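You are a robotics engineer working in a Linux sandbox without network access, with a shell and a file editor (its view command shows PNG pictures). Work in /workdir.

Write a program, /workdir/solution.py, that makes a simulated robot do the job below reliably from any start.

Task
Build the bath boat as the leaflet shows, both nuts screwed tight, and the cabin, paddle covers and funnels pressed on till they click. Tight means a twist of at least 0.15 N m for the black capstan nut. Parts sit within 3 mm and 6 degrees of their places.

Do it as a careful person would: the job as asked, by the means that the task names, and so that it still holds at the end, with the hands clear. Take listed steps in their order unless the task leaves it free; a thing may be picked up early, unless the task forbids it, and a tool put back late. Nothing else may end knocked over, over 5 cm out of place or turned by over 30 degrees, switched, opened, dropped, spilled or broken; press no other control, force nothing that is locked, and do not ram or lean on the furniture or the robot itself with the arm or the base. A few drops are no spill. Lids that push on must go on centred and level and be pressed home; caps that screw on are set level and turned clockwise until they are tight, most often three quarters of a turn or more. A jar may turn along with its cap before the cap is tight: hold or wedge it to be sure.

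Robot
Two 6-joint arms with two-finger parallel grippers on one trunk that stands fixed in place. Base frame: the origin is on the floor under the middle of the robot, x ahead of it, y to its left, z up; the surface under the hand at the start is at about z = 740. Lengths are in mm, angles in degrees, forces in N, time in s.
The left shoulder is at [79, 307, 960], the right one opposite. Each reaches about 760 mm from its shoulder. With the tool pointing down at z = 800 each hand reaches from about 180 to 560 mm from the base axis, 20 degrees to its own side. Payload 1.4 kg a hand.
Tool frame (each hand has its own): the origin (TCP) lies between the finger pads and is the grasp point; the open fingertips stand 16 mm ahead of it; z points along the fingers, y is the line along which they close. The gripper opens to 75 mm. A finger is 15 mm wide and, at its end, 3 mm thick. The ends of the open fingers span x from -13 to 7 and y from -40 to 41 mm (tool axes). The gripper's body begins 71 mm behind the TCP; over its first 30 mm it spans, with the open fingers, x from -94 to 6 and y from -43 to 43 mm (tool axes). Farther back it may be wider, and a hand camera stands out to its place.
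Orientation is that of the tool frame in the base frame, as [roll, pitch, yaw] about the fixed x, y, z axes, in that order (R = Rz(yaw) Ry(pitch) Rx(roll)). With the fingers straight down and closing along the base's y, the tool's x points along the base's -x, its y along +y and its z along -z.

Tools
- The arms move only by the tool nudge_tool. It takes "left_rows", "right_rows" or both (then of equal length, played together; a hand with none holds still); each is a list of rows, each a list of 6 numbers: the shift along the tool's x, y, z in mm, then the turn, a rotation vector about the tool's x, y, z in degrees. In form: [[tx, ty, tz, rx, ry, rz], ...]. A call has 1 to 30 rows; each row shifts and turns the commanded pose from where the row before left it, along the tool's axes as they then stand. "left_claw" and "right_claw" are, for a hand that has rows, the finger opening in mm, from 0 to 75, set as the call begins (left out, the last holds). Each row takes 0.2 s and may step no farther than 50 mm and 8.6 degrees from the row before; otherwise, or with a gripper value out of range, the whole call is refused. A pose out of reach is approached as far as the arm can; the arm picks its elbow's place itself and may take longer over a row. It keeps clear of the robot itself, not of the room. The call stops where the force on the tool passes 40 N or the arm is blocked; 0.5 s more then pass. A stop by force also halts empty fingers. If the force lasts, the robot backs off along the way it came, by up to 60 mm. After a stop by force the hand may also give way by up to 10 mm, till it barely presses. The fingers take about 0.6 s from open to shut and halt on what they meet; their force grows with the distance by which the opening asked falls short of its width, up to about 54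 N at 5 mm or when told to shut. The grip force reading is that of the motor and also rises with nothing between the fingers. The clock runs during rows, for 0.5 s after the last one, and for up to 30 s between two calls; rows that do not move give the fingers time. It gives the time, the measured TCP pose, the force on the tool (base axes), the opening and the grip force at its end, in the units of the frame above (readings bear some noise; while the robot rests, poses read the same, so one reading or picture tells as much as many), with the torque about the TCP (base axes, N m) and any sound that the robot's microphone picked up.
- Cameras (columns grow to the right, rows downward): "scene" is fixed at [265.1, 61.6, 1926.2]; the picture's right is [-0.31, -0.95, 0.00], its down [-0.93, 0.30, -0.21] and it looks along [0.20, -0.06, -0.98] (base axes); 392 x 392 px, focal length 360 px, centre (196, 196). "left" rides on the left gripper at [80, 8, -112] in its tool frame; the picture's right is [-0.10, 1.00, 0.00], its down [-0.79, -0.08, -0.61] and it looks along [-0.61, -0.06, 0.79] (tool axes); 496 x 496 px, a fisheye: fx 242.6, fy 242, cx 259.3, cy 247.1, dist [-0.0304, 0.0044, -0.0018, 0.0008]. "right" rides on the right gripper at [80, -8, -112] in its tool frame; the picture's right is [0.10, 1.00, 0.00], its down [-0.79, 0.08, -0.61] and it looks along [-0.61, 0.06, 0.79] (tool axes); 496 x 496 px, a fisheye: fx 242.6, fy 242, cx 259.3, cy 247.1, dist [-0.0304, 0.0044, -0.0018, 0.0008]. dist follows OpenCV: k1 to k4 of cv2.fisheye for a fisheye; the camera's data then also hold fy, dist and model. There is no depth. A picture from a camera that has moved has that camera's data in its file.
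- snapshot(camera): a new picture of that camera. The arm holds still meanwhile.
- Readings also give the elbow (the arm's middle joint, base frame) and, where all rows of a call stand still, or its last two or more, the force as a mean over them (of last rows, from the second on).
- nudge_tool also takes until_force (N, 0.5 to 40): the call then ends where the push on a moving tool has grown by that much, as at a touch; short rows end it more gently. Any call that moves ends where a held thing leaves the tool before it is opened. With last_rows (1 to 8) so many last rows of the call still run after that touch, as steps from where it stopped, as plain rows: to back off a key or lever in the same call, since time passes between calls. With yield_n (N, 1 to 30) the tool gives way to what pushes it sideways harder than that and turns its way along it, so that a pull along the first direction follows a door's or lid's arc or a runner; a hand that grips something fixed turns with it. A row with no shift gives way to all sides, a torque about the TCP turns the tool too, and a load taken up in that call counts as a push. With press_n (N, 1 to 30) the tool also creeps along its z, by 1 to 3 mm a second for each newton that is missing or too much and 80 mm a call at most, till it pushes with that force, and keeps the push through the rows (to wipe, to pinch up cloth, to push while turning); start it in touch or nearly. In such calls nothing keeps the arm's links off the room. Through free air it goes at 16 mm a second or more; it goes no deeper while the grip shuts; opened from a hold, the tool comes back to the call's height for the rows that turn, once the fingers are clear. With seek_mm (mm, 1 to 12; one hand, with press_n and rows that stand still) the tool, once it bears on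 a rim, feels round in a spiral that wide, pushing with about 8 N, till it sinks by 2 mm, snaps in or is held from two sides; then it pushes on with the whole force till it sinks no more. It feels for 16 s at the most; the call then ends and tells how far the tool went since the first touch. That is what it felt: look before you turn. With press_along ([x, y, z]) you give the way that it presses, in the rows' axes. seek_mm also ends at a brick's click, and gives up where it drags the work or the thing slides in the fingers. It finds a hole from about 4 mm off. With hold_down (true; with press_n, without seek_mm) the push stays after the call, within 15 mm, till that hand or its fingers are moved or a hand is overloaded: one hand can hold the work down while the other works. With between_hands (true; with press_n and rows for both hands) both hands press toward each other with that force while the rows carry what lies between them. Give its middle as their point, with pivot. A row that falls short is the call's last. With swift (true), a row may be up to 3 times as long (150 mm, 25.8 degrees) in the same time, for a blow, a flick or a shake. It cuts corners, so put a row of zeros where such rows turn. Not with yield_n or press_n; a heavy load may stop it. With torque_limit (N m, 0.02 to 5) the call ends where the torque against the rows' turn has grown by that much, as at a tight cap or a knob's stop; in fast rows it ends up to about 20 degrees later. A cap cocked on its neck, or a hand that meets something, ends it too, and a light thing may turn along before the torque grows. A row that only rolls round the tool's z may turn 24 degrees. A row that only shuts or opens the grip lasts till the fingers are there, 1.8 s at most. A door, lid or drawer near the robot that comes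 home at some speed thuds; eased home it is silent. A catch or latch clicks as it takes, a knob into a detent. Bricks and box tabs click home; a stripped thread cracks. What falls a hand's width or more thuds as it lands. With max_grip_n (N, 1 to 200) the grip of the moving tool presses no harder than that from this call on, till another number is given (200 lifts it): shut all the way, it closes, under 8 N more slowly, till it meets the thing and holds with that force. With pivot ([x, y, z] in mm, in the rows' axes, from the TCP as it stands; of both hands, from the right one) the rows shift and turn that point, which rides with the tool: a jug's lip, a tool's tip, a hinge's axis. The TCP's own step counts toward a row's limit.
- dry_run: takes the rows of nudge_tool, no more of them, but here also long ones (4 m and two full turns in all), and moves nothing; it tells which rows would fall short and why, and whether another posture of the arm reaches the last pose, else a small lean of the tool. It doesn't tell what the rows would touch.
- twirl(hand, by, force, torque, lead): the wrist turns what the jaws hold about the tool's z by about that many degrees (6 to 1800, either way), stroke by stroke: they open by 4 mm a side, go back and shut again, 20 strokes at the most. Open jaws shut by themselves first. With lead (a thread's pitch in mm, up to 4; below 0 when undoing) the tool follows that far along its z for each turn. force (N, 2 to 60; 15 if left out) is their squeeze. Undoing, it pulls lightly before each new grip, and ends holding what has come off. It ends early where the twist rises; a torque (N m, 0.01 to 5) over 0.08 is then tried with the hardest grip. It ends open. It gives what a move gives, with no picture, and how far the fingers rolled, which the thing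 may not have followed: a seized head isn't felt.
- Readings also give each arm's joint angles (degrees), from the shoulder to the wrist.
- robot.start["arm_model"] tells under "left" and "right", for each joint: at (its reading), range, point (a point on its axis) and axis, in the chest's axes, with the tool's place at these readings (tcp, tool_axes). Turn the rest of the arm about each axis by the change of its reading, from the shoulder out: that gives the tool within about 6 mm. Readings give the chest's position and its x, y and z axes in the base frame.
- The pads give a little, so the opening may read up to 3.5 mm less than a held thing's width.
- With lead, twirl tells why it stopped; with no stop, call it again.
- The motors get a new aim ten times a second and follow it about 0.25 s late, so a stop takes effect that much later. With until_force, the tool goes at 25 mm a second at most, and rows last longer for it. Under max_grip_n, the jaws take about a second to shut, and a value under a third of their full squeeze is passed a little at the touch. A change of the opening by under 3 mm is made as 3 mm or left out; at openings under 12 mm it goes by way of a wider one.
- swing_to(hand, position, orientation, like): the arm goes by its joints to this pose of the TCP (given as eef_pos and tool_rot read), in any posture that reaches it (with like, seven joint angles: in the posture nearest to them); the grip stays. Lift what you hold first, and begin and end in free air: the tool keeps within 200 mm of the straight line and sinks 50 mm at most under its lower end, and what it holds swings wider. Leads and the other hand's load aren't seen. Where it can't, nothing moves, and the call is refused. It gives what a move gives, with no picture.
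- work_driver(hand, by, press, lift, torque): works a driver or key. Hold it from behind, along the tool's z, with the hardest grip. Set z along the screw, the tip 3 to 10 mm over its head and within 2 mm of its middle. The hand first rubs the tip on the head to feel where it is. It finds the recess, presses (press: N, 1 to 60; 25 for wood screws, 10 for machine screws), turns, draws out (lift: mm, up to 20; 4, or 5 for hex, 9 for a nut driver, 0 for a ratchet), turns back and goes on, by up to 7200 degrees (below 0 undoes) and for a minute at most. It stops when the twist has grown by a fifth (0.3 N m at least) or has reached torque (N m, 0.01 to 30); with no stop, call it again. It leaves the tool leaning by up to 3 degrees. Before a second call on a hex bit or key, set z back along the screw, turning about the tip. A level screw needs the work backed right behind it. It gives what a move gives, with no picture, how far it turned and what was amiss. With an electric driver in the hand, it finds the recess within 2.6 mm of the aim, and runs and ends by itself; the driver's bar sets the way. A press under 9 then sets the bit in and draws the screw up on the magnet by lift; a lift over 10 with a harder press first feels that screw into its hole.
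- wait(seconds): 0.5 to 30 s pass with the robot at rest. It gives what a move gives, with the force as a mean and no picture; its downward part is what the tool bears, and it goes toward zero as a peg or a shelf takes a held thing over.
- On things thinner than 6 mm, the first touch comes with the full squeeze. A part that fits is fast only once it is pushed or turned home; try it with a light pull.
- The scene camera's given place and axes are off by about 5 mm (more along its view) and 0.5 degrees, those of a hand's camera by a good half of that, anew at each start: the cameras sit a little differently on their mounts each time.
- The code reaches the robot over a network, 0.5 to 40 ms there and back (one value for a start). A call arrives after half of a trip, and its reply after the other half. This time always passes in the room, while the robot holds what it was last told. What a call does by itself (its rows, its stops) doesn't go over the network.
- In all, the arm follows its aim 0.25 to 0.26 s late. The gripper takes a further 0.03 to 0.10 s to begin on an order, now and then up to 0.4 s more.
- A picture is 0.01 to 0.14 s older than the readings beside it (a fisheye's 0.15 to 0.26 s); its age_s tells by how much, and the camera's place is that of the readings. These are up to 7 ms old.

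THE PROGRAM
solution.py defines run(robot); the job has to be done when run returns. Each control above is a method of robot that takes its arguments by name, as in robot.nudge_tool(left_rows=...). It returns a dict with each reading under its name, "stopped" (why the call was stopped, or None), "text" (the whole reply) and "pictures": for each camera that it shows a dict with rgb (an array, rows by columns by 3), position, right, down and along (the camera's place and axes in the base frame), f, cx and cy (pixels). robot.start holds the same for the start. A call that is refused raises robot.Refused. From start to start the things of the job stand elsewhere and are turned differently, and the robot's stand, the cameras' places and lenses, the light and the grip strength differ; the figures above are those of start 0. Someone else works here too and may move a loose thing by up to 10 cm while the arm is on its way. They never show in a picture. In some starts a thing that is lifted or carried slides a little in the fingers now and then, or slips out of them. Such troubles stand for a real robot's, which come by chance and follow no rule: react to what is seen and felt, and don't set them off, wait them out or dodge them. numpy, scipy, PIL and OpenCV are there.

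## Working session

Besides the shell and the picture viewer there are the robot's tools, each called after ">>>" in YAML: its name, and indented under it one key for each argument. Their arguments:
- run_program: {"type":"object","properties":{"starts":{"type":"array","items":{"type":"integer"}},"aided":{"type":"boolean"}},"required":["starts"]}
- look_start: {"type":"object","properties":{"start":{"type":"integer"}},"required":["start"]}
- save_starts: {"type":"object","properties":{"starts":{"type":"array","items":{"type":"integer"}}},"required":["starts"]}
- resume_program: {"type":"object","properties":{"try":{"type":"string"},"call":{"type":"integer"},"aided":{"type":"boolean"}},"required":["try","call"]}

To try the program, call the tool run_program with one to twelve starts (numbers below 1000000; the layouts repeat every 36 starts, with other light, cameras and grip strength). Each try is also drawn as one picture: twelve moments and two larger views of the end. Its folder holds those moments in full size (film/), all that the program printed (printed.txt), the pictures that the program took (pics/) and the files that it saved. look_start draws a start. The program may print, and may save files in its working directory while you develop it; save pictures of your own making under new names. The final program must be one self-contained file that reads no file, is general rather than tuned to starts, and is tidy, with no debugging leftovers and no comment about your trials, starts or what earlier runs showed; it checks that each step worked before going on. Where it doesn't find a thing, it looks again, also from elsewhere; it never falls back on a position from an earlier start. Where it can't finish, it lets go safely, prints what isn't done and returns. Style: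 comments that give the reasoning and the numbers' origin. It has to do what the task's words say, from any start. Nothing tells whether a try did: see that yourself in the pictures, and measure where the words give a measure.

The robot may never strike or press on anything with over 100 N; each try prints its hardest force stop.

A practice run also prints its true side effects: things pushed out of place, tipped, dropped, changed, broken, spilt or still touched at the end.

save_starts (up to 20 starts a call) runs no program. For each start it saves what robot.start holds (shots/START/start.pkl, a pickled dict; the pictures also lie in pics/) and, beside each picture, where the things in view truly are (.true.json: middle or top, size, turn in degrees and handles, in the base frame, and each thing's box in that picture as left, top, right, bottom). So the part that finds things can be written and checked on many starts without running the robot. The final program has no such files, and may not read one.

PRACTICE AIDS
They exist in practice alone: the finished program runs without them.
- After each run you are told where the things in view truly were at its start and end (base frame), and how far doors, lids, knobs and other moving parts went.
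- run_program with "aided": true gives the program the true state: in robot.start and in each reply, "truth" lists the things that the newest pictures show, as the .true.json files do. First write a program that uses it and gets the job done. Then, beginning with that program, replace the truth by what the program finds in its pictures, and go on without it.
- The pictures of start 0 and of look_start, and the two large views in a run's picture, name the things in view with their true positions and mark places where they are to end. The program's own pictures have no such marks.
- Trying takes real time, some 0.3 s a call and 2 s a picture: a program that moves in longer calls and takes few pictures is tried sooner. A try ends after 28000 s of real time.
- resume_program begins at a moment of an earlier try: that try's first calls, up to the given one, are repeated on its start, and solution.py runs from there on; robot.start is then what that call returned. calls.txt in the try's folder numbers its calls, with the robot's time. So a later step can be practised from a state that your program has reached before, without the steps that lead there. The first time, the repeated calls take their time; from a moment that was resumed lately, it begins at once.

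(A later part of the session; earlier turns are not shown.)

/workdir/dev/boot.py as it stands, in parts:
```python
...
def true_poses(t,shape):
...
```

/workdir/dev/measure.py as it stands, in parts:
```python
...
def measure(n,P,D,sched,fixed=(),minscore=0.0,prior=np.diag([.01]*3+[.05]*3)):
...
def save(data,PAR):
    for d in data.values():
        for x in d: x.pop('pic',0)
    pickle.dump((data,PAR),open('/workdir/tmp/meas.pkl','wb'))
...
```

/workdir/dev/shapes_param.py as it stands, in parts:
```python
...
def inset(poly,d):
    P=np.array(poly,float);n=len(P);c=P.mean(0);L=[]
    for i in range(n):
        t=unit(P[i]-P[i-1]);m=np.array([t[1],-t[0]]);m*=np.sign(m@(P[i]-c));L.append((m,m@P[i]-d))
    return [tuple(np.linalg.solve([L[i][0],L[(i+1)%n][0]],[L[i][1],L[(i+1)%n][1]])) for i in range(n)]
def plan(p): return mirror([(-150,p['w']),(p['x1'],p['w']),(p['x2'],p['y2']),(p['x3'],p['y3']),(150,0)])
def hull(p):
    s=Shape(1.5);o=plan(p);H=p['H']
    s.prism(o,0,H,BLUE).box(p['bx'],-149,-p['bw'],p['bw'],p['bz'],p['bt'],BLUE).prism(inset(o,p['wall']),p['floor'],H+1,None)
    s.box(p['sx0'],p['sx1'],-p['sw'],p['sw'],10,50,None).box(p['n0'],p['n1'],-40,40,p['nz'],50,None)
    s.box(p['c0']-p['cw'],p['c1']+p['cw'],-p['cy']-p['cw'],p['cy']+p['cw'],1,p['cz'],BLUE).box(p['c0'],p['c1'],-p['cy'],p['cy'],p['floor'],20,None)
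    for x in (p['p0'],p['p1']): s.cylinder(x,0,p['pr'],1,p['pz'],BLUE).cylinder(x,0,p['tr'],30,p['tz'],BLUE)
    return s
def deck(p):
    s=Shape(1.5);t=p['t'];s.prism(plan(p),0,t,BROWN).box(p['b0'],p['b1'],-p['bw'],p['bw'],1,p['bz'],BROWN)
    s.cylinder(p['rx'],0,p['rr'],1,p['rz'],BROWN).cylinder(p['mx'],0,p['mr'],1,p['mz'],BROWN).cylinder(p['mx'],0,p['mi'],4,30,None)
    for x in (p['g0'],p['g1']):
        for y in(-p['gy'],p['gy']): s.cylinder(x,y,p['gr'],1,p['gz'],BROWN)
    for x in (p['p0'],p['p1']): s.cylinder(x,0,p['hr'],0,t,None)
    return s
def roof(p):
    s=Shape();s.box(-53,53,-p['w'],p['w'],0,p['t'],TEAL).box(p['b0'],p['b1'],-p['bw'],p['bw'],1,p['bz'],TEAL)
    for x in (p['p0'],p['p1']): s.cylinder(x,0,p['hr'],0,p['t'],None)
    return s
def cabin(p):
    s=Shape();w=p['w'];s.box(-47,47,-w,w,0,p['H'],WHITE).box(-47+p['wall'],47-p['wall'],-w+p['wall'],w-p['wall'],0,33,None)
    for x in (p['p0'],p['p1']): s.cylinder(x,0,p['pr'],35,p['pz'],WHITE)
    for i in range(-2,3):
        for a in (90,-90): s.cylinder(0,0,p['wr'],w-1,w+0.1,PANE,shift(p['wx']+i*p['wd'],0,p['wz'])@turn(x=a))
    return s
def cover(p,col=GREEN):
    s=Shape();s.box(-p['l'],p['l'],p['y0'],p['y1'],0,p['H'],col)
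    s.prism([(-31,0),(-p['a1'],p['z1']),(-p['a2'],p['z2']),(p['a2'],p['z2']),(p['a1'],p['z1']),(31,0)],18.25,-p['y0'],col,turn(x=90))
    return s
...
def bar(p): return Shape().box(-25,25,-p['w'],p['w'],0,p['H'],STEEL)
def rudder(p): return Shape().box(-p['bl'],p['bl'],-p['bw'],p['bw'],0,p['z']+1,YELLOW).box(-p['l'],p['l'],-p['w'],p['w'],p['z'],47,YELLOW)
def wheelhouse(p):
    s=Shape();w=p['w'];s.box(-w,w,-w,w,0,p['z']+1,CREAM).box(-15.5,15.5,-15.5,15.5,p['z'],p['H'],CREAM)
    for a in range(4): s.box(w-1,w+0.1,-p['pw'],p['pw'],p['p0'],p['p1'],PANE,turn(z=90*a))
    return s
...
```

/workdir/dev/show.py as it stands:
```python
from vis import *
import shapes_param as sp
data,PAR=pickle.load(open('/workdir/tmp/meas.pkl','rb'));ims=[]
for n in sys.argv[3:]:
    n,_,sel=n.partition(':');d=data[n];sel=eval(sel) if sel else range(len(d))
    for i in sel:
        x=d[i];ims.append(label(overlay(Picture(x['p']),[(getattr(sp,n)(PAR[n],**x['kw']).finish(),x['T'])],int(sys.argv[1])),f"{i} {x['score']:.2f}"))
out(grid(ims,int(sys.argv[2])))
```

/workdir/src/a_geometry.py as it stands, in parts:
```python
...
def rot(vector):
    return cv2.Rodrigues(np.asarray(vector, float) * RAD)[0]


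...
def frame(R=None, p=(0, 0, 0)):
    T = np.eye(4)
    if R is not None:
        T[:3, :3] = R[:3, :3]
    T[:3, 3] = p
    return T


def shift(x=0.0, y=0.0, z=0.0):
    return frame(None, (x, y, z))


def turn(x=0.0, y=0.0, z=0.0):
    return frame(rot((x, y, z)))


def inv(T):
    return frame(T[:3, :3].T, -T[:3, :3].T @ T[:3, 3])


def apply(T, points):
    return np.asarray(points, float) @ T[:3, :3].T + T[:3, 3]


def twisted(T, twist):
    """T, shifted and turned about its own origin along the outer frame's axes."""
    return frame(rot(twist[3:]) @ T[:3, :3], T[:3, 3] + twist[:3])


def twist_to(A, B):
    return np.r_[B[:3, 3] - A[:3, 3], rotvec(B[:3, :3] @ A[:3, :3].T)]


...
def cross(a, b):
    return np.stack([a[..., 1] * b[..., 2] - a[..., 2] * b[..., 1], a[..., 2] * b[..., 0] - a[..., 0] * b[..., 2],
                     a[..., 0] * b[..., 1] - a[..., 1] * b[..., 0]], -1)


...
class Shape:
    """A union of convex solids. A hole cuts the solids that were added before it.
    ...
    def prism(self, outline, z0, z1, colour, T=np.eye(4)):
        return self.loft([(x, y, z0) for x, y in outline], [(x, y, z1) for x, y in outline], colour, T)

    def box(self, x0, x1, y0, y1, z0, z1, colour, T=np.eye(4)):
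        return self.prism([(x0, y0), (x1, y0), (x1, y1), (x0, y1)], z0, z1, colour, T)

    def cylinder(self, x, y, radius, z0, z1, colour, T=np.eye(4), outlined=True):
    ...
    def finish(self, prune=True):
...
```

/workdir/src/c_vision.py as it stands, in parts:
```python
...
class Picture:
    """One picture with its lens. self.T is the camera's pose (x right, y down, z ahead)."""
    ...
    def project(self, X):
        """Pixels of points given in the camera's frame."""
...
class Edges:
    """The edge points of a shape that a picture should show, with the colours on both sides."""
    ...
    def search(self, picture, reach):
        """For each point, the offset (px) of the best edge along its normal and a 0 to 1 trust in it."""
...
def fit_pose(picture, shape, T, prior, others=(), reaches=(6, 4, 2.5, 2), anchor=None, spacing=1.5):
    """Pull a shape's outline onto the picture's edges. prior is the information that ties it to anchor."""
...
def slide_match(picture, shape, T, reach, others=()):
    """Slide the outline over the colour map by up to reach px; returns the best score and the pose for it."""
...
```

View /workdir/tmp/m.png

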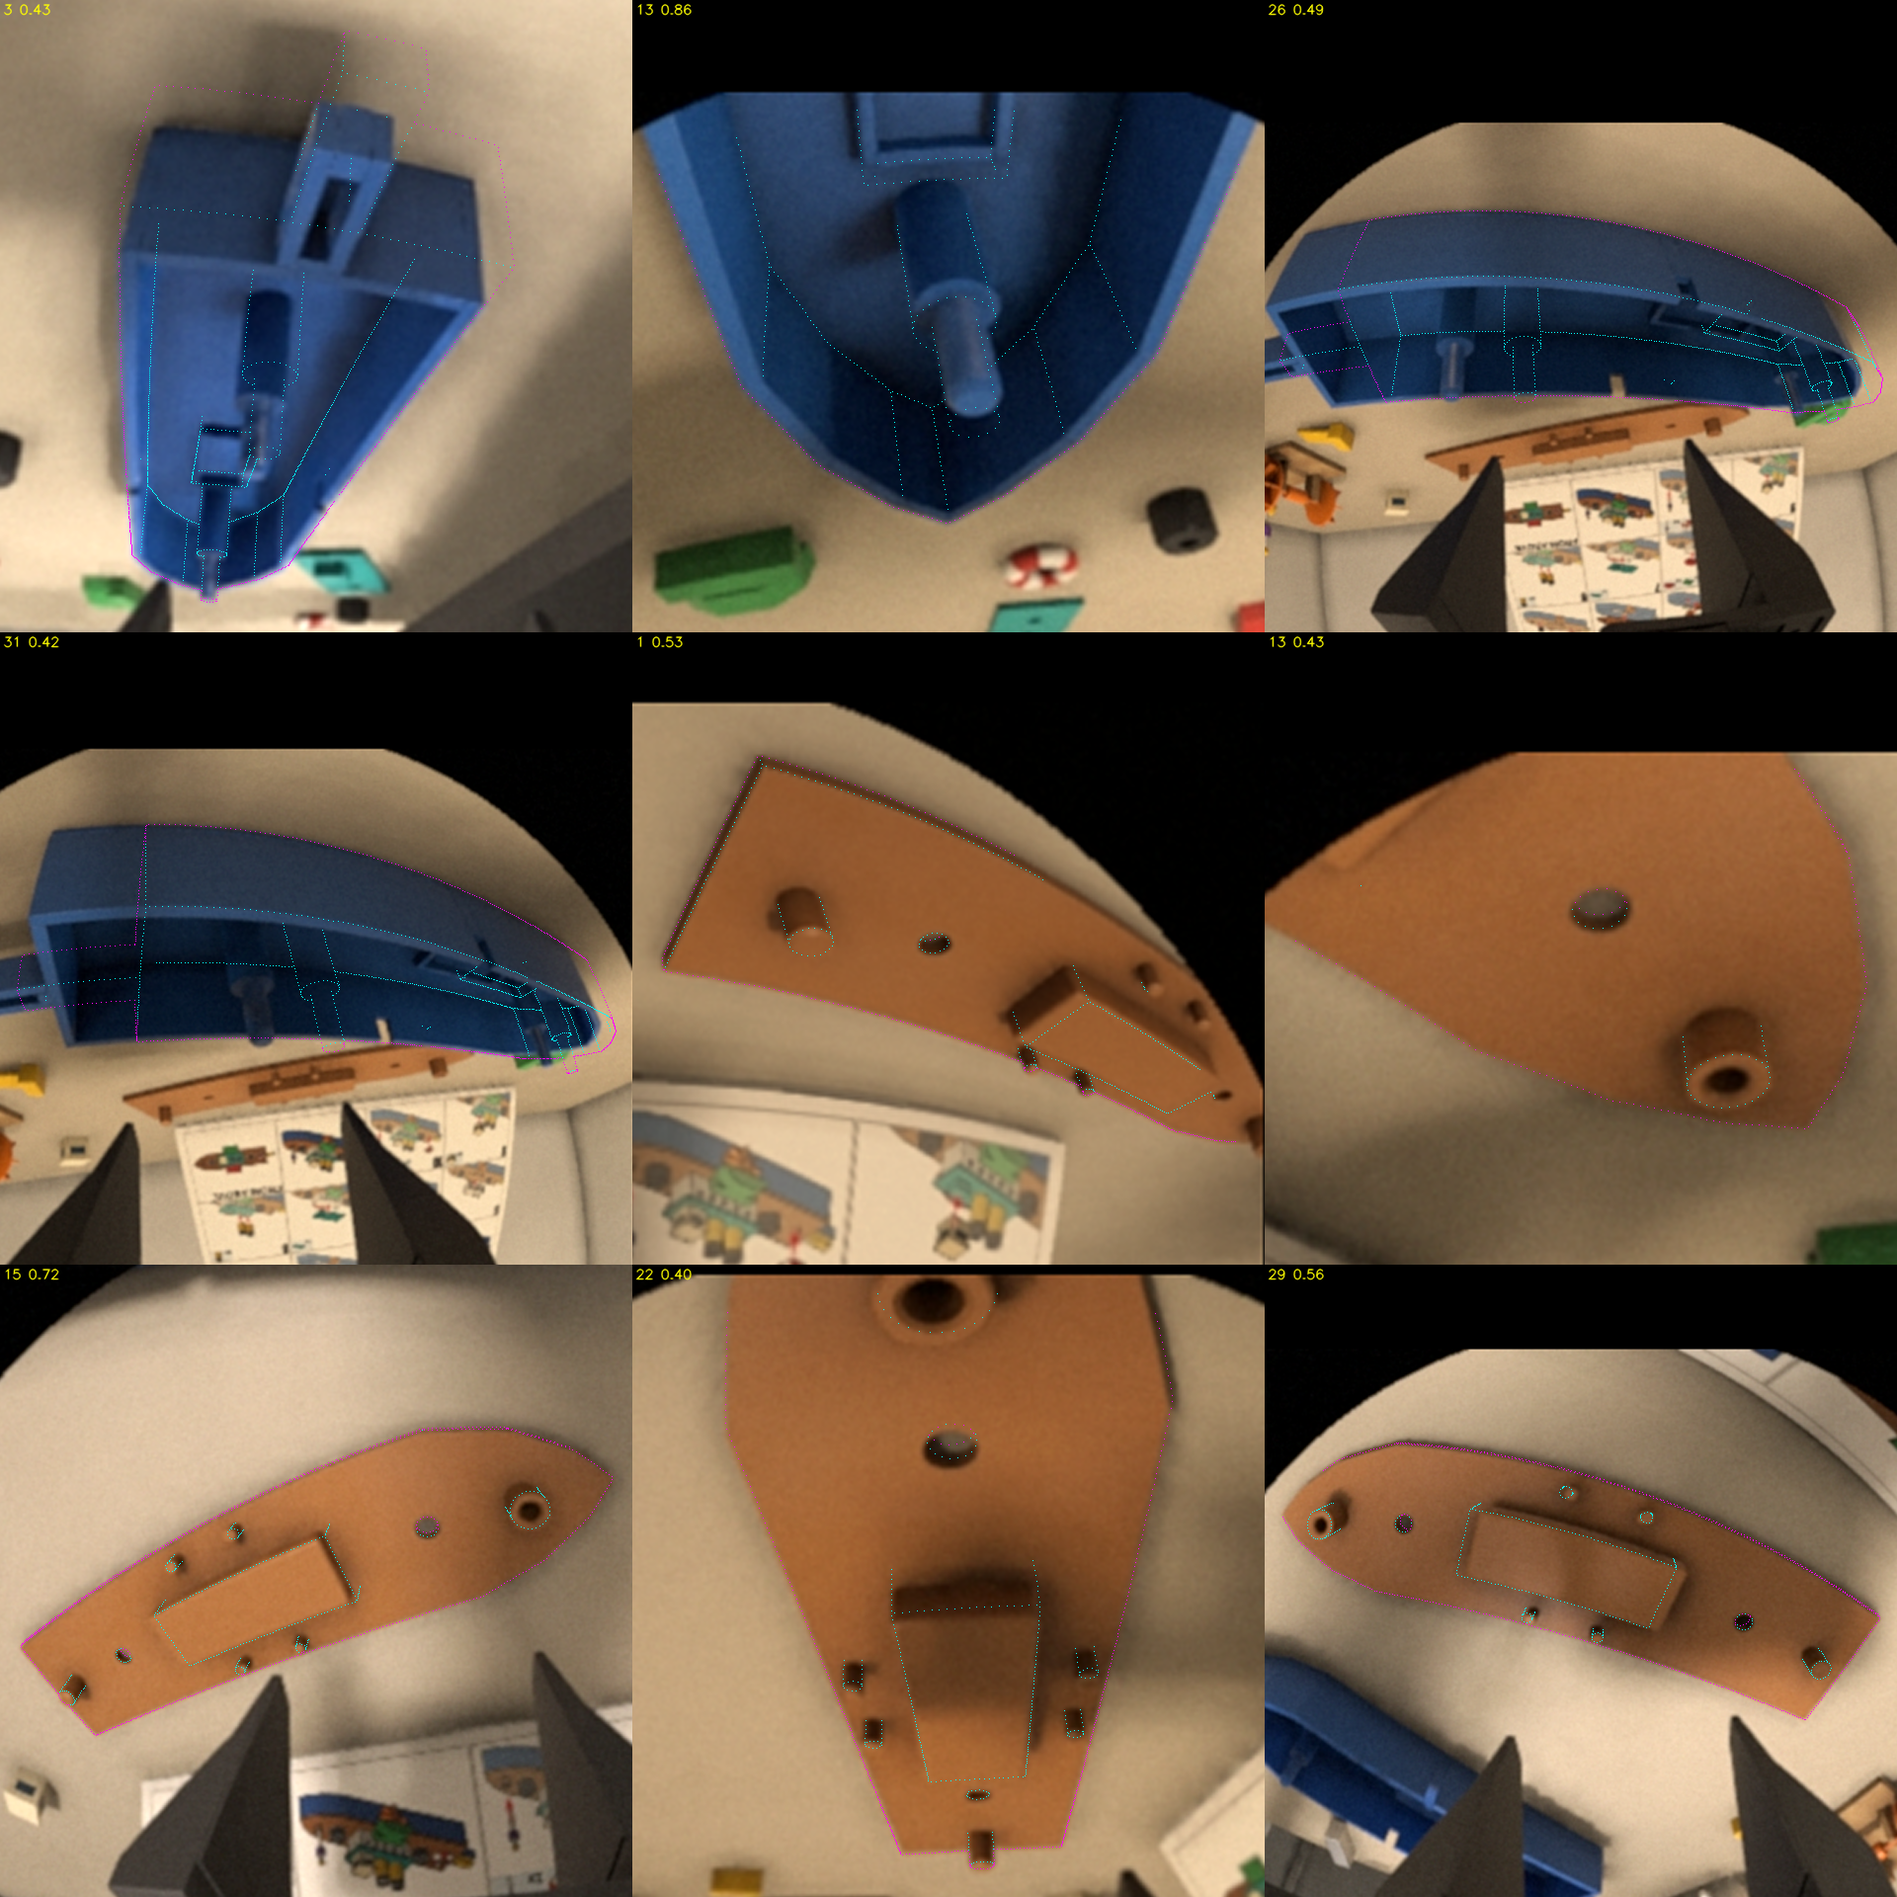

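```bash
cd /workdir/dev; python3 - <<'E'
import re
s=open('shapes_param.py').read()
a=s.index('def hull');b=s.index('def cover')
s=s[:a]+'''def hull(p):
    s=Shape(1.5);o=plan(p);H=p['H'];F=p['floor']
    s.prism(o,0,H,BLUE).box(p['bx'],-150,-p['bw'],p['bw'],p['bz'],p['bt'],BLUE).prism(inset(o,p['wall']),F,H,None)
    s.box(p['sx0'],p['sx1'],-p['sw'],p['sw'],p['bz'],p['bt'],None)
    for a,b in((p['w']-p['wall'],p['w']),(-p['w'],p['wall']-p['w'])): s.box(p['n0'],p['n1'],a,b,p['nz'],H,None)
    s.box(p['c0']-p['cw'],p['c1']+p['cw'],-p['cy']-p['cw'],p['cy']+p['cw'],F,p['cz'],BLUE).box(p['c0'],p['c1'],-p['cy'],p['cy'],F,p['cz'],None)
    for x in (p['p0'],p['p1']): s.cylinder(x,0,p['pr'],F,p['pz'],BLUE).cylinder(x,0,p['tr'],p['pz'],p['tz'],BLUE)
    return s
def deck(p):
    s=Shape(1.5);t=p['t'];s.prism(plan(p),0,t,BROWN).box(p['b0'],p['b1'],-p['bw'],p['bw'],t,p['bz'],BROWN)
    s.cylinder(p['rx'],0,p['rr'],t,p['rz'],BROWN).cylinder(p['mx'],0,p['mr'],t,p['mz'],BROWN).cylinder(p['mx'],0,p['mi'],t,p['mz'],None)
    for x in (p['g0'],p['g1']):
        for y in(-p['gy'],p['gy']): s.cylinder(x,y,p['gr'],t,p['gz'],BROWN)
    for x in (p['p0'],p['p1']): s.cylinder(x,0,p['hr'],0,t,None)
    return s
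def roof(p):
    s=Shape();s.box(-53,53,-p['w'],p['w'],0,p['t'],TEAL).box(p['b0'],p['b1'],-p['bw'],p['bw'],p['t'],p['bz'],TEAL)
    for x in (p['p0'],p['p1']): s.cylinder(x,0,p['hr'],0,p['t'],None)
    return s
def cabin(p):
    s=Shape();w=p['w'];s.box(-47,47,-w,w,0,p['H'],WHITE).box(-47+p['wall'],47-p['wall'],-w+p['wall'],w-p['wall'],0,p['H']-3,None)
    for x in (p['p0'],p['p1']): s.cylinder(x,0,p['pr'],p['H'],p['pz'],WHITE)
    for i in range(-2,3):
        for a in (90,-90): s.cylinder(0,0,p['wr'],w,w+0.3,PANE,shift(p['wx']+i*p['wd'],0,p['wz'])@turn(x=a))
    return s
'''+s[b:]
s=s.replace("0,p['z']+1,YELLOW","0,p['z'],YELLOW").replace("0,p['z']+1,CREAM","0,p['z'],CREAM").replace("w-1,w+0.1,-p['pw']","w,w+0.3,-p['pw']")
open('shapes_param.py','w').write(s)
E
cat > armfit.py <<'E'
from vis import *
import shapes_param as sp, lib, boot
from scipy.optimize import least_squares
def arms(k,q):
    """gravity moment arms (mm) about each joint of hand com, wrist point, elbow point"""
    T=np.eye(4);P=[];A=[]
    for i in range(6):
        P.append(apply(T,k.pt[i]));A.append(T[:3,:3]@k.ax[i]);R=rot(k.ax[i]*(q[i]-k.q0[i]));T=T@frame(R,k.pt[i]-R@k.pt[i])
    T=T@k.T0;P=np.array(P);A=np.array(A)
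    m=lambda X:-np.cross(A,X-P)[:,2]
    return m(apply(T,[-44,0,-120])),m(P[3]),m(P[2]),-np.cross(A,T[:3,0])[:,2]*10
def feats(k,q):
    h,w,e,c=arms(k,q);F=np.zeros((6,9))
    F[1,0]=h[1];F[1,1]=e[1];F[2,2]=h[2];F[2,3]=w[2];F[3,4]=h[3];F[4,5]=h[4];F[5,6]=c[5];F[3,7]=c[3];F[1,8]=w[1]
    return F/100
if __name__=='__main__':
  data,PAR=pickle.load(open('/workdir/tmp/meas.pkl','rb'))
  for run,h,s in (('007_start3','left',3),('006_start2','right',2)):
    k=lib.Kin(pickle.load(open(f'/workdir/shots/{s}/start.pkl','rb')),h);obs=[];objs={}
    for n in ('deck','roof','cover','rudder','hull','nut','funnel','ring'):
        for x in data[n]:
            if x['run']!=run or x['score']<(0.74 if n=='hull' else 0.5): continue
            shape=getattr(sp,n)(PAR[n],**x['kw']).finish();C0=Picture(x['p']).T
            if n in('nut','ring','funnel'): continue
            Ws=boot.true_poses(x['t'],shape);W=min(Ws,key=lambda W:np.linalg.norm(twist_to(W,C0@x['T'])[3:]))
            o=objs.setdefault(str(x['t']['centre']),len(objs))
            obs.append((x,W,o,inv(x['p']['T'])@C0,feats(k,x['p']['q']),np.linalg.cholesky(np.linalg.inv(np.linalg.inv(x['info']+1e-3*np.eye(6))+np.diag([.3]*3+[.2]*3)**2)).T,n))
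    def pred(v,x,W,o,M,F):
        q=x['p']['q'];T=k.fk(q+v[:6]+F@v[12:21])@inv(k.fk(q))@x['p']['T']
        d=v[21+3*o:24+3*o];return inv(T@twisted(M,v[6:12]))@twisted(W,np.r_[d[0],d[1],0,0,0,d[2]])
    def res(v): return np.concatenate([L@twist_to(pred(v,x,W,o,M,F),x['T']) for x,W,o,M,F,L,n in obs]+[v[:6]/3,v[6:9]/2.5,v[9:12]/.3,v[12:21]/1,v[21:]/.4])
    r=least_squares(res,np.zeros(21+3*len(objs)),loss='soft_l1');v=r.x
    print(run,len(obs),'off',v[:6],'mount',v[6:12],'comp',v[12:21])
    for x,W,o,M,F,L,n in obs[::2]: print(n,x['p']['q'].round(),'raw',twist_to(pred(v*0,x,W,o,M,F),x['T']).round(1),'res',twist_to(pred(v,x,W,o,M,F),x['T']).round(1))
    pickle.dump(v,open(f'/workdir/tmp/arm_{run}.pkl','wb'))
E
python3 armfit.py
```

```text
007_start3 44 off [-0.05 -5.82  3.33  7.1  -0.52 -0.99] mount [ 1.32 -0.59 11.79  0.27 -1.06  0.  ] comp [ 0.35 -5.27 -0.78 -3.33  1.57  2.77 -0.37 -2.93  4.09]
deck [10. 75. 19. 79. 90. 10.] raw [ 6.5 22.2 11.8 -5.7  1.7 -1. ] res [ 7.9  3.7  1.4 -3.1  0.5 -0.2]
deck [  1.  43.  84.  44.  47. -78.] raw [ 7.1  1.6 -4.4  0.2  1.5  3. ] res [-0.1 -2.4  0.9 -0.2 -0.3 -0.2]
deck [17. 74. 21. 74. 92. 11.] raw [ 4.5 20.9 10.8 -5.7  1.8 -0.8] res [ 6.6  2.8  0.7 -2.9  0.6  0.1]
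deck [  22.   62.   44.   83.   80. -114.] raw [ 11.6   0.2 -13.5   1.8   3.    1.1] res [-0.2 -0.5  0.6 -1.   0.3  0.1]
deck [  26.   65.   37.   83.   78. -114.] raw [ 13.   -0.8 -14.6   1.6   3.    1.2] res [-0.2 -1.1 -0.8 -1.2  0.3  0. ]
deck [ 20.  49.  74.  31.  52. -53.] raw [ 4.   7.8  5.1 -1.   1.5  2.9] res [-2.3  0.   8.3 -0.2 -0.2 -0.2]
deck [ 24.  71.  26.  78.  90. 114.] raw [-20.4   1.4 -10.6   1.2  -2.3  -4.2] res [-5.2  3.8 -0.3 -0.3 -0.6 -1.1]
deck [ 38.  74.  20.  80. 125. 114.] raw [-16.8  -9.6  18.1  -8.1  -7.2 -19.3] res [  1.7  -7.4  28.6  -8.9  -6.7 -15.3]
roof [-26.  62.  52.  64.  90.  -3.] raw [ 9.3  3.2  1.5 -2.7  1.9  0.7] res [-0.1 -4.  -0.1 -0.1  0.5  0.5]
roof [-36.  42.  94.  44.  44. -92.] raw [-3.2 -2.8 -7.2  2.3  4.2  7.3] res [-5.4 -3.1  7.   1.2  3.4  4.1]
roof [-30.  32. 110.  10.  65. -40.] raw [11.   3.2 -9.7 -1.9  1.9  2.5] res [ 2.1 -0.5 -0.4  0.1  0.2 -0.4]
roof [ -19.   57.   61.   83.   88. -114.] raw [ 0.4 -6.5 -8.9  3.   0.6 -1.1] res [ 0.3 -2.   4.2 -0.1 -1.6 -2.1]
cover [ -1.  33. 118. -19.  88.  -2.] raw [ 1.3  8.3 -2.2 -3.1  2.  -0.3] res [-0.1  0.1 -0.5  0.8 -0.1 -0.5]
cover [  6.  48.  84.  40. 136.  80.] raw [-4.9  2.7 -4.9 -1.1  1.1 -4.3] res [-0.7 -1.  -0.9 -0.1 -0.2 -0.1]
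cover [  2.  38. 100.  11. 112.  33.] raw [-3.3  5.7 -1.8 -3.5  0.9 -2.8] res [-0.9 -1.   0.5 -0.3 -0.5  0.2]
cover [-48.  41.  91.  46.  90.  -6.] raw [16.4  3.1  1.8 -4.2  2.2  0.4] res [-0.1  0.   0.1 -1.3  0.3  0.3]
cover [ -56.   33.  110.   52.   51. -114.] raw [  1.   -3.1 -23.2   2.6   1.6   2.6] res [-0.7  0.7 -1.2  0.4  0.1 -0.1]
cover [-46.  24. 118.  24.  77. -44.] raw [17.1 -1.3 -9.4 -2.7  3.3  2.2] res [ 0.5  0.3  0.6 -1.   0.1 -0.2]
cover [ -39.   40.   93.   71.   87. -114.] raw [ -1.2 -10.9 -14.4   3.6   2.4   0.3] res [ 1.3  0.5  1.4  0.5 -0.4 -0.7]
hull [ 14.  11. 130.   6.  97.  11.] raw [-7.2 10.6  0.7 -2.7  1.4 -1.2] res [ 2.6  0.9 -0.5  2.  -0.1  0. ]
hull [ 33.  33. 100.  63. 131. 114.] raw [ -6.5  -0.  -16.9   0.8   0.3  -3.7] res [ 0.1  0.3 -1.7  0.1  0.1  0.9]
hull [ 46.  35.  93.  65. 126. 114.] raw [ -7.6  -2.4 -16.7   1.3  -0.2  -4.3] res [ 0.2  0.  -1.8  0.5 -0.   0.1]
006_start2 12 off [-1.1  -1.05  1.69 -0.47 -1.56  4.57] mount [ 2.07 -1.88 -4.03 -0.52 -0.08  0.07] comp [-0.48 -0.1  -0.82  0.53  2.04 -0.21  0.07 -2.49  0.69]
deck [23. 51. 57. 50. 95. 17.] raw [ 28.6 -16.3   7.5  -2.6   2.2  -6. ] res [34.4 -0.   4.7 -1.7 -0.2 -0.6]
deck [ 15.  38.  87.  38.  44. -71.] raw [-4.5 -7.6  7.9  1.6  3.3 -4.7] res [-0.1 -0.   0.   0.  -0.1  0.1]
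deck [ 36.  63.  38.  82. 131. 108.] raw [-17.7  -2.6  -1.1  -1.1   4.3  -4.1] res [ 0.1 -0.2  0.2 -0.   0.2 -0.1]
rudder [18. 40. 84. 34. 89. -4.] raw [-7.6  1.4  9.3 -1.   2.9 -3.7] res [-0.3 -0.2 -0.8 -0.5  0.8  2. ]
rudder [ 27.  39.  90.  46. 137.  84.] raw [-5.2 -0.4  2.6 -2.5  3.5 -5.6] res [-0.3 -0.9  1.3 -1.1  0.  -1.6]
rudder [ 11.  52.  60.  83. 108. 114.] raw [-13.8  -2.9   2.6  -6.8   6.1  -4.1] res [-1.1 -3.1  0.9 -5.2  2.5  0.4]
```

```bash
cd /workdir/dev; export OMP_NUM_THREADS=1 OPENBLAS_NUM_THREADS=1; cat > m2.py <<'E'
from measure import *
import boot
data,PAR=pickle.load(open('/workdir/tmp/meas.pkl','rb'))
PAR['hull'].update(p0=-86,p1=74,c0=4,c1=58,bx=-184,sx0=-178,sx1=-154,n0=-14,n1=-6,tz=60,pz=38);PAR['deck']['mi']=4.2
PAR['cabin'].update(p0=-29,p1=-1,wd=17.5)
pr=np.diag([.01]*3+[.05]*3)
for n in ('hull','deck','cabin'):
    s=getattr(sp,n)(PAR[n]).finish()
    for x in data[n]:
        pic=Picture(x['p']);fs=[]
        T0s=[x['T']] if n!='cabin' else [slide_match(pic,s,inv(pic.T)@W,30)[1] for W in boot.true_poses(x['t'],s)]
        for T0 in T0s:
          for dx in (range(-42,43,7) if n!='deck' else (-7,0,7)): fs.append(fit_pose(pic,s,T0@shift(dx),pr,reaches=(8,6,4,2.5),spacing=3))
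        f=max(fs,key=lambda f:f.score*f.length**.3);x['T']=f.T
    PAR[n]=measure(n,PAR[n],data[n],(5,4,4,3,3,2,2),minscore=0.5 if n!='cabin' else .3,fixed=['w'] if n!='cabin' else [])
save(data,PAR)
E
time python3 m2.py;  python3 show.py 480 4 hull:3,13,26,17 cabin:1,2,3,4
```

```text
hull w=37.00 x1=85.49 x2=115.23(0.2) y2=27.84 x3=137.48(0.2) y3=13.70 H=38.78 wall=4.02 floor=3.27 bx=-183.87 bw=6.57 bz=25.56 bt=38.68 sx0=-177.91 sx1=-153.86 sw=2.66 n0=-13.93 n1=-5.96 nz=26.69 c0=5.32 c1=57.25 cy=9.99 cw=2.68 cz=8.53 p0=-86.00 p1=74.33 pr=6.81 pz=38.00 tr=3.86 tz=58.77
   [0.58 0.76 0.86 0.83 0.75 0.56 0.82 0.87 0.53 0.83 0.71 0.78 0.62 0.88 0.59 0.63 0.8  0.45 0.83 0.64 0.64 0.78 0.55 0.86 0.68 0.63 0.78 0.62 0.85 0.75 0.62 0.74 0.59
 0.73 0.84]
deck w=37.00 x1=84.97(0.3) x2=114.31(0.4) y2=28.26(0.2) x3=136.16(0.4) y3=14.49(0.3) t=4.54 b0=-47.26 b1=36.85 bw=14.93 bz=17.07 rx=-126.98 rr=5.18 rz=19.34 mx=111.44 mr=7.27 mz=18.51 mi=4.08 g0=-25.39 g1=4.56 gy=29.30 gr=2.57 gz=13.14 p0=-86.18 p1=73.51(0.2) hr=4.34
   [0.6  0.54 0.33 0.54 0.69 0.42 0.51 0.56 0.49 0.63 0.76 0.54 0.69 0.43 0.58 0.72 0.49 0.45 0.43 0.6  0.7  0.46 0.46 0.24 0.59 0.7  0.4  0.62 0.63 0.55 0.73 0.47 0.7
 0.51 0.55]
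cabin w=20.64(0.6) H=33.74 wall=0.18 p0=-30.63(0.3) p1=-2.29(0.2) pr=3.70 pz=52.58(0.3) wr=3.67 wx=-0.22 wd=17.05 wz=23.09
   [0.83 0.83 0.04 0.15 0.38]
real	1m42.587s
user	1m40.407s
sys	0m2.130s
```

View /workdir/tmp/m.png

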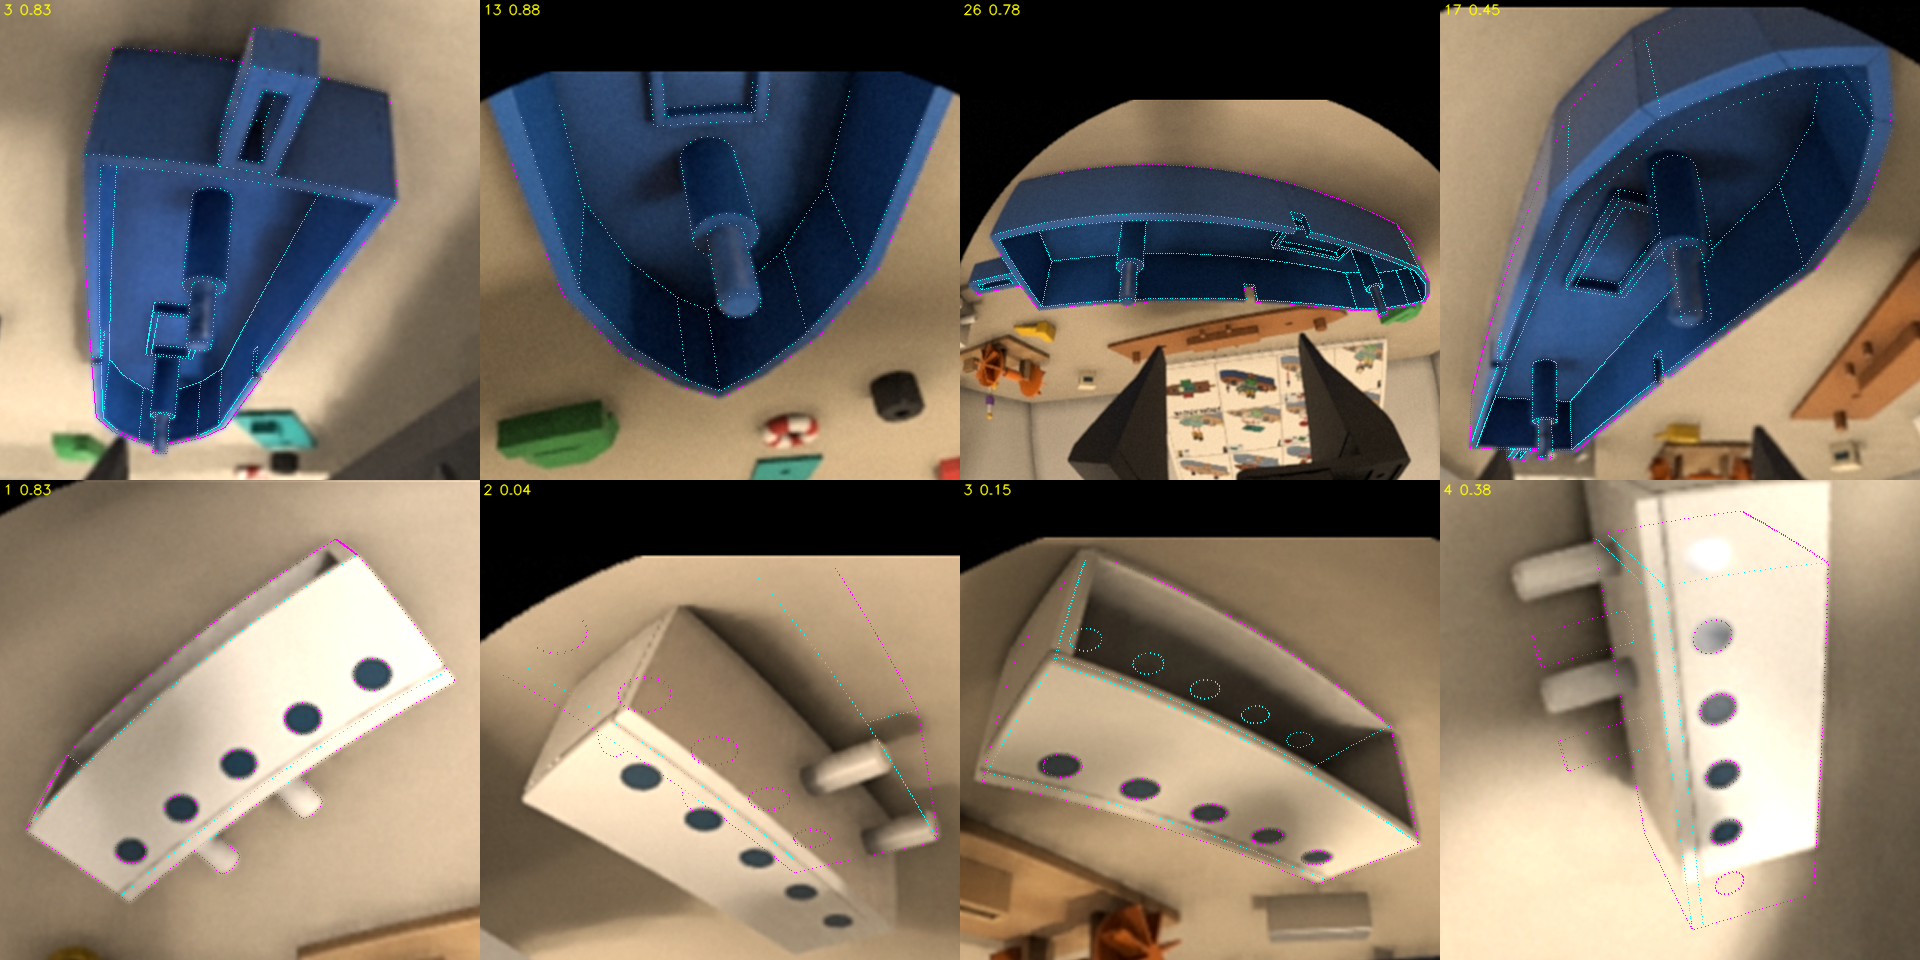

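```bash
cd /workdir/dev; export OMP_NUM_THREADS=1 OPENBLAS_NUM_THREADS=1; cat > lens.py <<'E'
from vis import *
import shapes_param as sp
def lensfit(D,shape,its=4):
    v=np.zeros(5);pr=np.diag([.001]*6)
    for it in range(its):
        H=np.diag([.01,.01,.01,.01,.01]);g=np.zeros(5);back=[]
        for x in D:
            def mkp(v):
                p=x.setdefault('pic',Picture(x['p']));P=x['p']
                p.focal=np.array([P['f']+v[0],P['fy']+v[0]+v[1]]);p.centre=np.array([P['cx'],P['cy']])+v[2:4];p.dist=P['dist']+[v[4]/100,0,0,0];return p
            pic=mkp(v);f=fit_pose(pic,shape,x['T'],pr,reaches=(2.5,2));x['T']=f.T;x['score']=f.score
            e=Edges(pic,shape,f.T);off,tr=e.search(pic,2);X=apply(f.T,e.point)
            Jp=np.array([((mkp(v+1e-3*d).project(X)-e.pixel)*e.normal).sum(1)*1e3 for d in np.eye(5)]).T;mkp(v)
            w=e.weight*tr/(1+(off/0.6)**2)**1.5/(8*.16);J=e.jacobian
            A=np.linalg.inv((J.T*w)@J+pr);B=(J.T*w)@Jp;b=J.T@(w*off)
            H=H+(Jp.T*w)@Jp-B.T@A@B;g=g+Jp.T@(w*off)-B.T@A@b;back.append((x,A,B,b))
        d=np.linalg.solve(H,g);v+=d
        for x,A,B,b in back: x['T']=twisted(x['T'],A@(b-B@d))
    print(v,np.sqrt(np.diag(np.linalg.inv(H))),np.mean([x['score'] for x in D]))
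if __name__=='__main__':
  data,PAR=pickle.load(open('/workdir/tmp/meas.pkl','rb'))
  for run in('007_start3','006_start2'):
    for n,m in (('hull',.7),('deck',.55)):
        D=[x for x in data[n] if x['run']==run and x['score']>m];print(run,n,len(D),np.mean([x['score'] for x in D]),end=' ');lensfit(D,getattr(sp,n)(PAR[n]).finish())
E
python3 lens.py; sed -i "s/for n in ('deck','roof','cover','rudder','hull','nut','funnel','ring')/for n in ('hull','roof','cover')/; s/0.74 if n=='hull' else 0.5/0.7/; s/obs\[::2\]/obs/" armfit.py; python3 armfit.py
```

```text
007_start3 hull 13 0.7954525076094952 [ 0.22 -0.15  1.04  0.13 -0.2 ] [0.3  0.13 0.48 0.39 0.07] 0.7973155871229326
007_start3 deck 13 0.6595922352770258 [-3.39 -0.89  1.28  0.27  0.9 ] [0.7  0.33 0.72 0.81 0.17] 0.6638217912138823
006_start2 hull 7 0.8168658877617523 [ 0.11  0.26  1.56 -1.11 -0.2 ] [0.42 0.23 0.65 0.65 0.11] 0.8189067351306036
006_start2 deck 4 0.6183083665056809 [-0.22 -0.18  1.54 -3.56 -0.18] [2.19 1.4  2.72 3.62 0.51] 0.6210946308085699
007_start3 31 off [ 0.15 -2.52  1.32  5.46 -0.69 -1.04] mount [ 1.52 -0.58  9.82  0.27 -0.61  0.01] comp [-0.26 -2.23 -0.2  -1.44  1.31  1.16  0.03  1.1   2.04]
hull [12. 38. 86. 54. 90.  6.] raw [-4.5 -0.1  8.   3.2  2.  -0.2] res [ 0.3 -2.9  2.   6.3  0.4  0.2]
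hull [ 14.  11. 130.   6.  97.  11.] raw [-6.1  9.5  2.5 -3.5  1.8 -1.2] res [ 1.6 -0.2  0.5  0.6  0.  -0.2]
hull [ 24.  30. 105.  55. 134. 104.] raw [ -7.3   0.2 -12.2   0.1   0.4  -4.2] res [ 0.2 -0.   1.2  0.1 -0.1  0.5]
hull [ 26.  11. 130.   8. 104.  23.] raw [-10.8  10.4  -0.5  -3.3   1.3  -2.2] res [ 0.6 -0.2 -0.   0.7 -0.1 -0.2]
hull [ 33.  33. 100.  63. 131. 114.] raw [ -6.6  -0.3 -14.9   0.8   0.2  -3.8] res [ 0.1 -0.   0.7  0.3 -0.   0.6]
hull [ 36.  12. 130.   7. 112.  32.] raw [-14.4   9.8  -3.   -3.1   1.2  -3.1] res [ 0.   0.   0.1  0.6 -0.1 -0.2]
hull [ 39.  33.  98.  64. 128. 114.] raw [ -7.2  -1.1 -16.8   1.    0.   -4.1] res [ 0.2  0.2 -0.3  0.4 -0.1  0.4]
hull [ 47.  14. 130.   4. 121.  40.] raw [-18.    8.5  -6.5  -2.6   1.2  -3.8] res [-1.   0.4 -0.4  0.6 -0.2 -0.2]
hull [ 46.  35.  93.  65. 126. 114.] raw [ -8.   -3.1 -18.8   1.   -0.1  -4.3] res [ 0.   0.1 -1.6  0.4 -0.1  0.1]
hull [  40.   34.   93.   68.   73. -114.] raw [12.5  3.4 -1.3  1.5  2.9  1.7] res [-0.1 -0.2  0.  -1.3  0.3 -0. ]
hull [ 56.  19. 124.   5. 127.  45.] raw [-20.1   5.4  -8.6  -2.2   1.6  -4.2] res [-1.2  1.3 -0.1  0.6 -0.  -0.3]
hull [ 52.  40.  86.  68. 123. 114.] raw [ -9.   -5.6 -20.1   1.1  -0.3  -4.4] res [-0.2  0.4 -2.6  0.4 -0.1 -0.1]
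hull [  47.   35.   90.   67.   70. -114.] raw [14.2  3.3  1.   1.7  2.9  2. ] res [ 0.4  0.4  1.  -1.1  0.4  0.1]
roof [-26.  62.  52.  64.  90.  -3.] raw [ 9.3  3.2  1.5 -2.7  1.9  0.7] res [-0.4  0.4 -1.3 -0.   0.4  0.3]
roof [-27.  29. 126. -23.  88.  -2.] raw [10.   8.1 -2.6 -3.8  1.4  0.2] res [ 1.4 -0.  -0.4  0.   0.  -0.2]
roof [-20.  42.  94.  37. 137.  82.] raw [-3.7  3.4  2.1 -1.6  0.1 -4.3] res [-1.   0.2 -0.2 -0.4 -0.2  0. ]
roof [-30.  32. 110.  10.  65. -40.] raw [11.   3.2 -9.7 -1.9  1.9  2.5] res [ 1.  -0.  -0.6 -0.1  0.1 -0.3]
roof [-24.  33. 109.   7. 112.  34.] raw [ 2.9  7.6  2.3 -3.5  0.4 -2.4] res [-0.3  0.6 -0.4 -0.2 -0.2  0.1]
roof [ -19.   57.   61.   83.   88. -114.] raw [ 0.4 -6.5 -8.9  3.   0.6 -1.1] res [-0.4 -1.4  1.2 -0.  -1.7 -2.3]
cover [ 1. 75. 26. 76. 89. -9.] raw [10.6 11.7  5.4 -2.2  2.2 -0.6] res [ 7.3  6.3  0.4  0.3 -0.1 -0.6]
cover [ -9.  48.  84.  47.  43. -90.] raw [ 1.5  0.3 -7.4  0.7  1.4  2.5] res [-0.9 -0.3  0.9 -0.5 -0.2 -0.5]
cover [  6.  48.  84.  40. 136.  80.] raw [-4.9  2.7 -4.9 -1.1  1.1 -4.3] res [ 0.3  0.  -0.1 -0.  -0.1 -0.1]
cover [ -3.  37. 101.  14.  65. -39.] raw [ 4.6  4.3 -3.5 -2.2  2.4  1.8] res [-0.2 -0.4  0.1 -0.5 -0.1 -0.7]
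cover [  2.  38. 100.  11. 112.  33.] raw [-3.3  5.7 -1.8 -3.5  0.9 -2.8] res [-0.1 -0.2 -0.6 -0.3 -0.5 -0.1]
cover [-10.  61.  52.  82.  97. 114.] raw [-8.9  1.5 -2.6  1.7 -2.1 -4.1] res [-0.6 -0.3 -0.2  0.6 -0.8 -0.7]
cover [-48.  41.  91.  46.  90.  -6.] raw [16.4  3.1  1.8 -4.2  2.2  0.4] res [-0.8  0.1 -0.8 -1.4  0.2  0.2]
cover [-49.  19. 130.  -0.  89.  -2.] raw [16.9  7.6  2.5 -4.3  1.7 -0.1] res [ 0.3 -0.4  0.3 -0.5 -0.2 -0.3]
cover [ -56.   33.  110.   52.   51. -114.] raw [  1.   -3.1 -23.2   2.6   1.6   2.6] res [ 0.  -0.3  0.5  0.2  0.3  0.1]
cover [-40.  28. 119.  28. 137.  84.] raw [-5.9  4.6 10.2 -1.7  0.6 -4.2] res [-0.3  0.1  0.4 -0.7 -0.1  0.3]
cover [-46.  24. 118.  24.  77. -44.] raw [17.1 -1.3 -9.4 -2.7  3.3  2.2] res [ 0.3 -0.2  0.6 -1.2  0.1  0.1]
cover [-47.  20. 130.   1. 112.  35.] raw [ 6.8 10.3 11.  -3.8  1.3 -2.2] res [ 0.6 -0.   0.7 -0.3  0.4  0.6]
006_start2 7 off [-1.32 -1.07 -0.16  0.05 -1.24  4.73] mount [ 6.23 -1.72 -1.88 -0.68  0.09  0.07] comp [ 0.14  1.12  0.36  0.25  0.91 -0.31 -0.22 -0.06 -0.46]
hull [ 51.   3. 141.   3. 126.  40.] raw [-4.5 -7.8  2.  -0.7  2.1 -4.3] res [-0.5 -0.   1.   0.3 -0.9  0.3]
hull [ 45.  26. 104.  69. 126. 114.] raw [-20.7  -6.4  -3.2  -1.2   4.4  -4.3] res [-0.1 -0.1 -0.9  0.1  0.3  0.1]
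hull [ 32.   2. 140.  12.  50. -56.] raw [-9.5  0.5 11.2  1.   2.6 -4.7] res [-0.3 -1.6  0.1 -0.  -0.6  0.2]
hull [  42.   25.  104.   72.   64. -114.] raw [-9.8 13.2 16.8  0.7  4.6 -4.2] res [ 0.5  0.3  0.2 -0.5  0.4 -0.1]
hull [ 57.  12. 131.   1. 127.  42.] raw [-2.7 -0.8  3.9 -0.8  2.3 -4.1] res [ 0.1  0.2 -0.6  0.4 -0.8  0.2]
hull [ 51.  40.  80.  81. 124. 114.] raw [-15.2  -0.9  -1.4  -1.    4.2  -4.6] res [ 0.3 -0.5  0.6  0.2  0.1 -0.5]
hull [  48.   34.   90.   75.   62. -114.] raw [-14.8  10.8  12.    0.8   4.6  -4.5] res [-0.   0.5  0.1 -0.5  0.4 -0.1]
```

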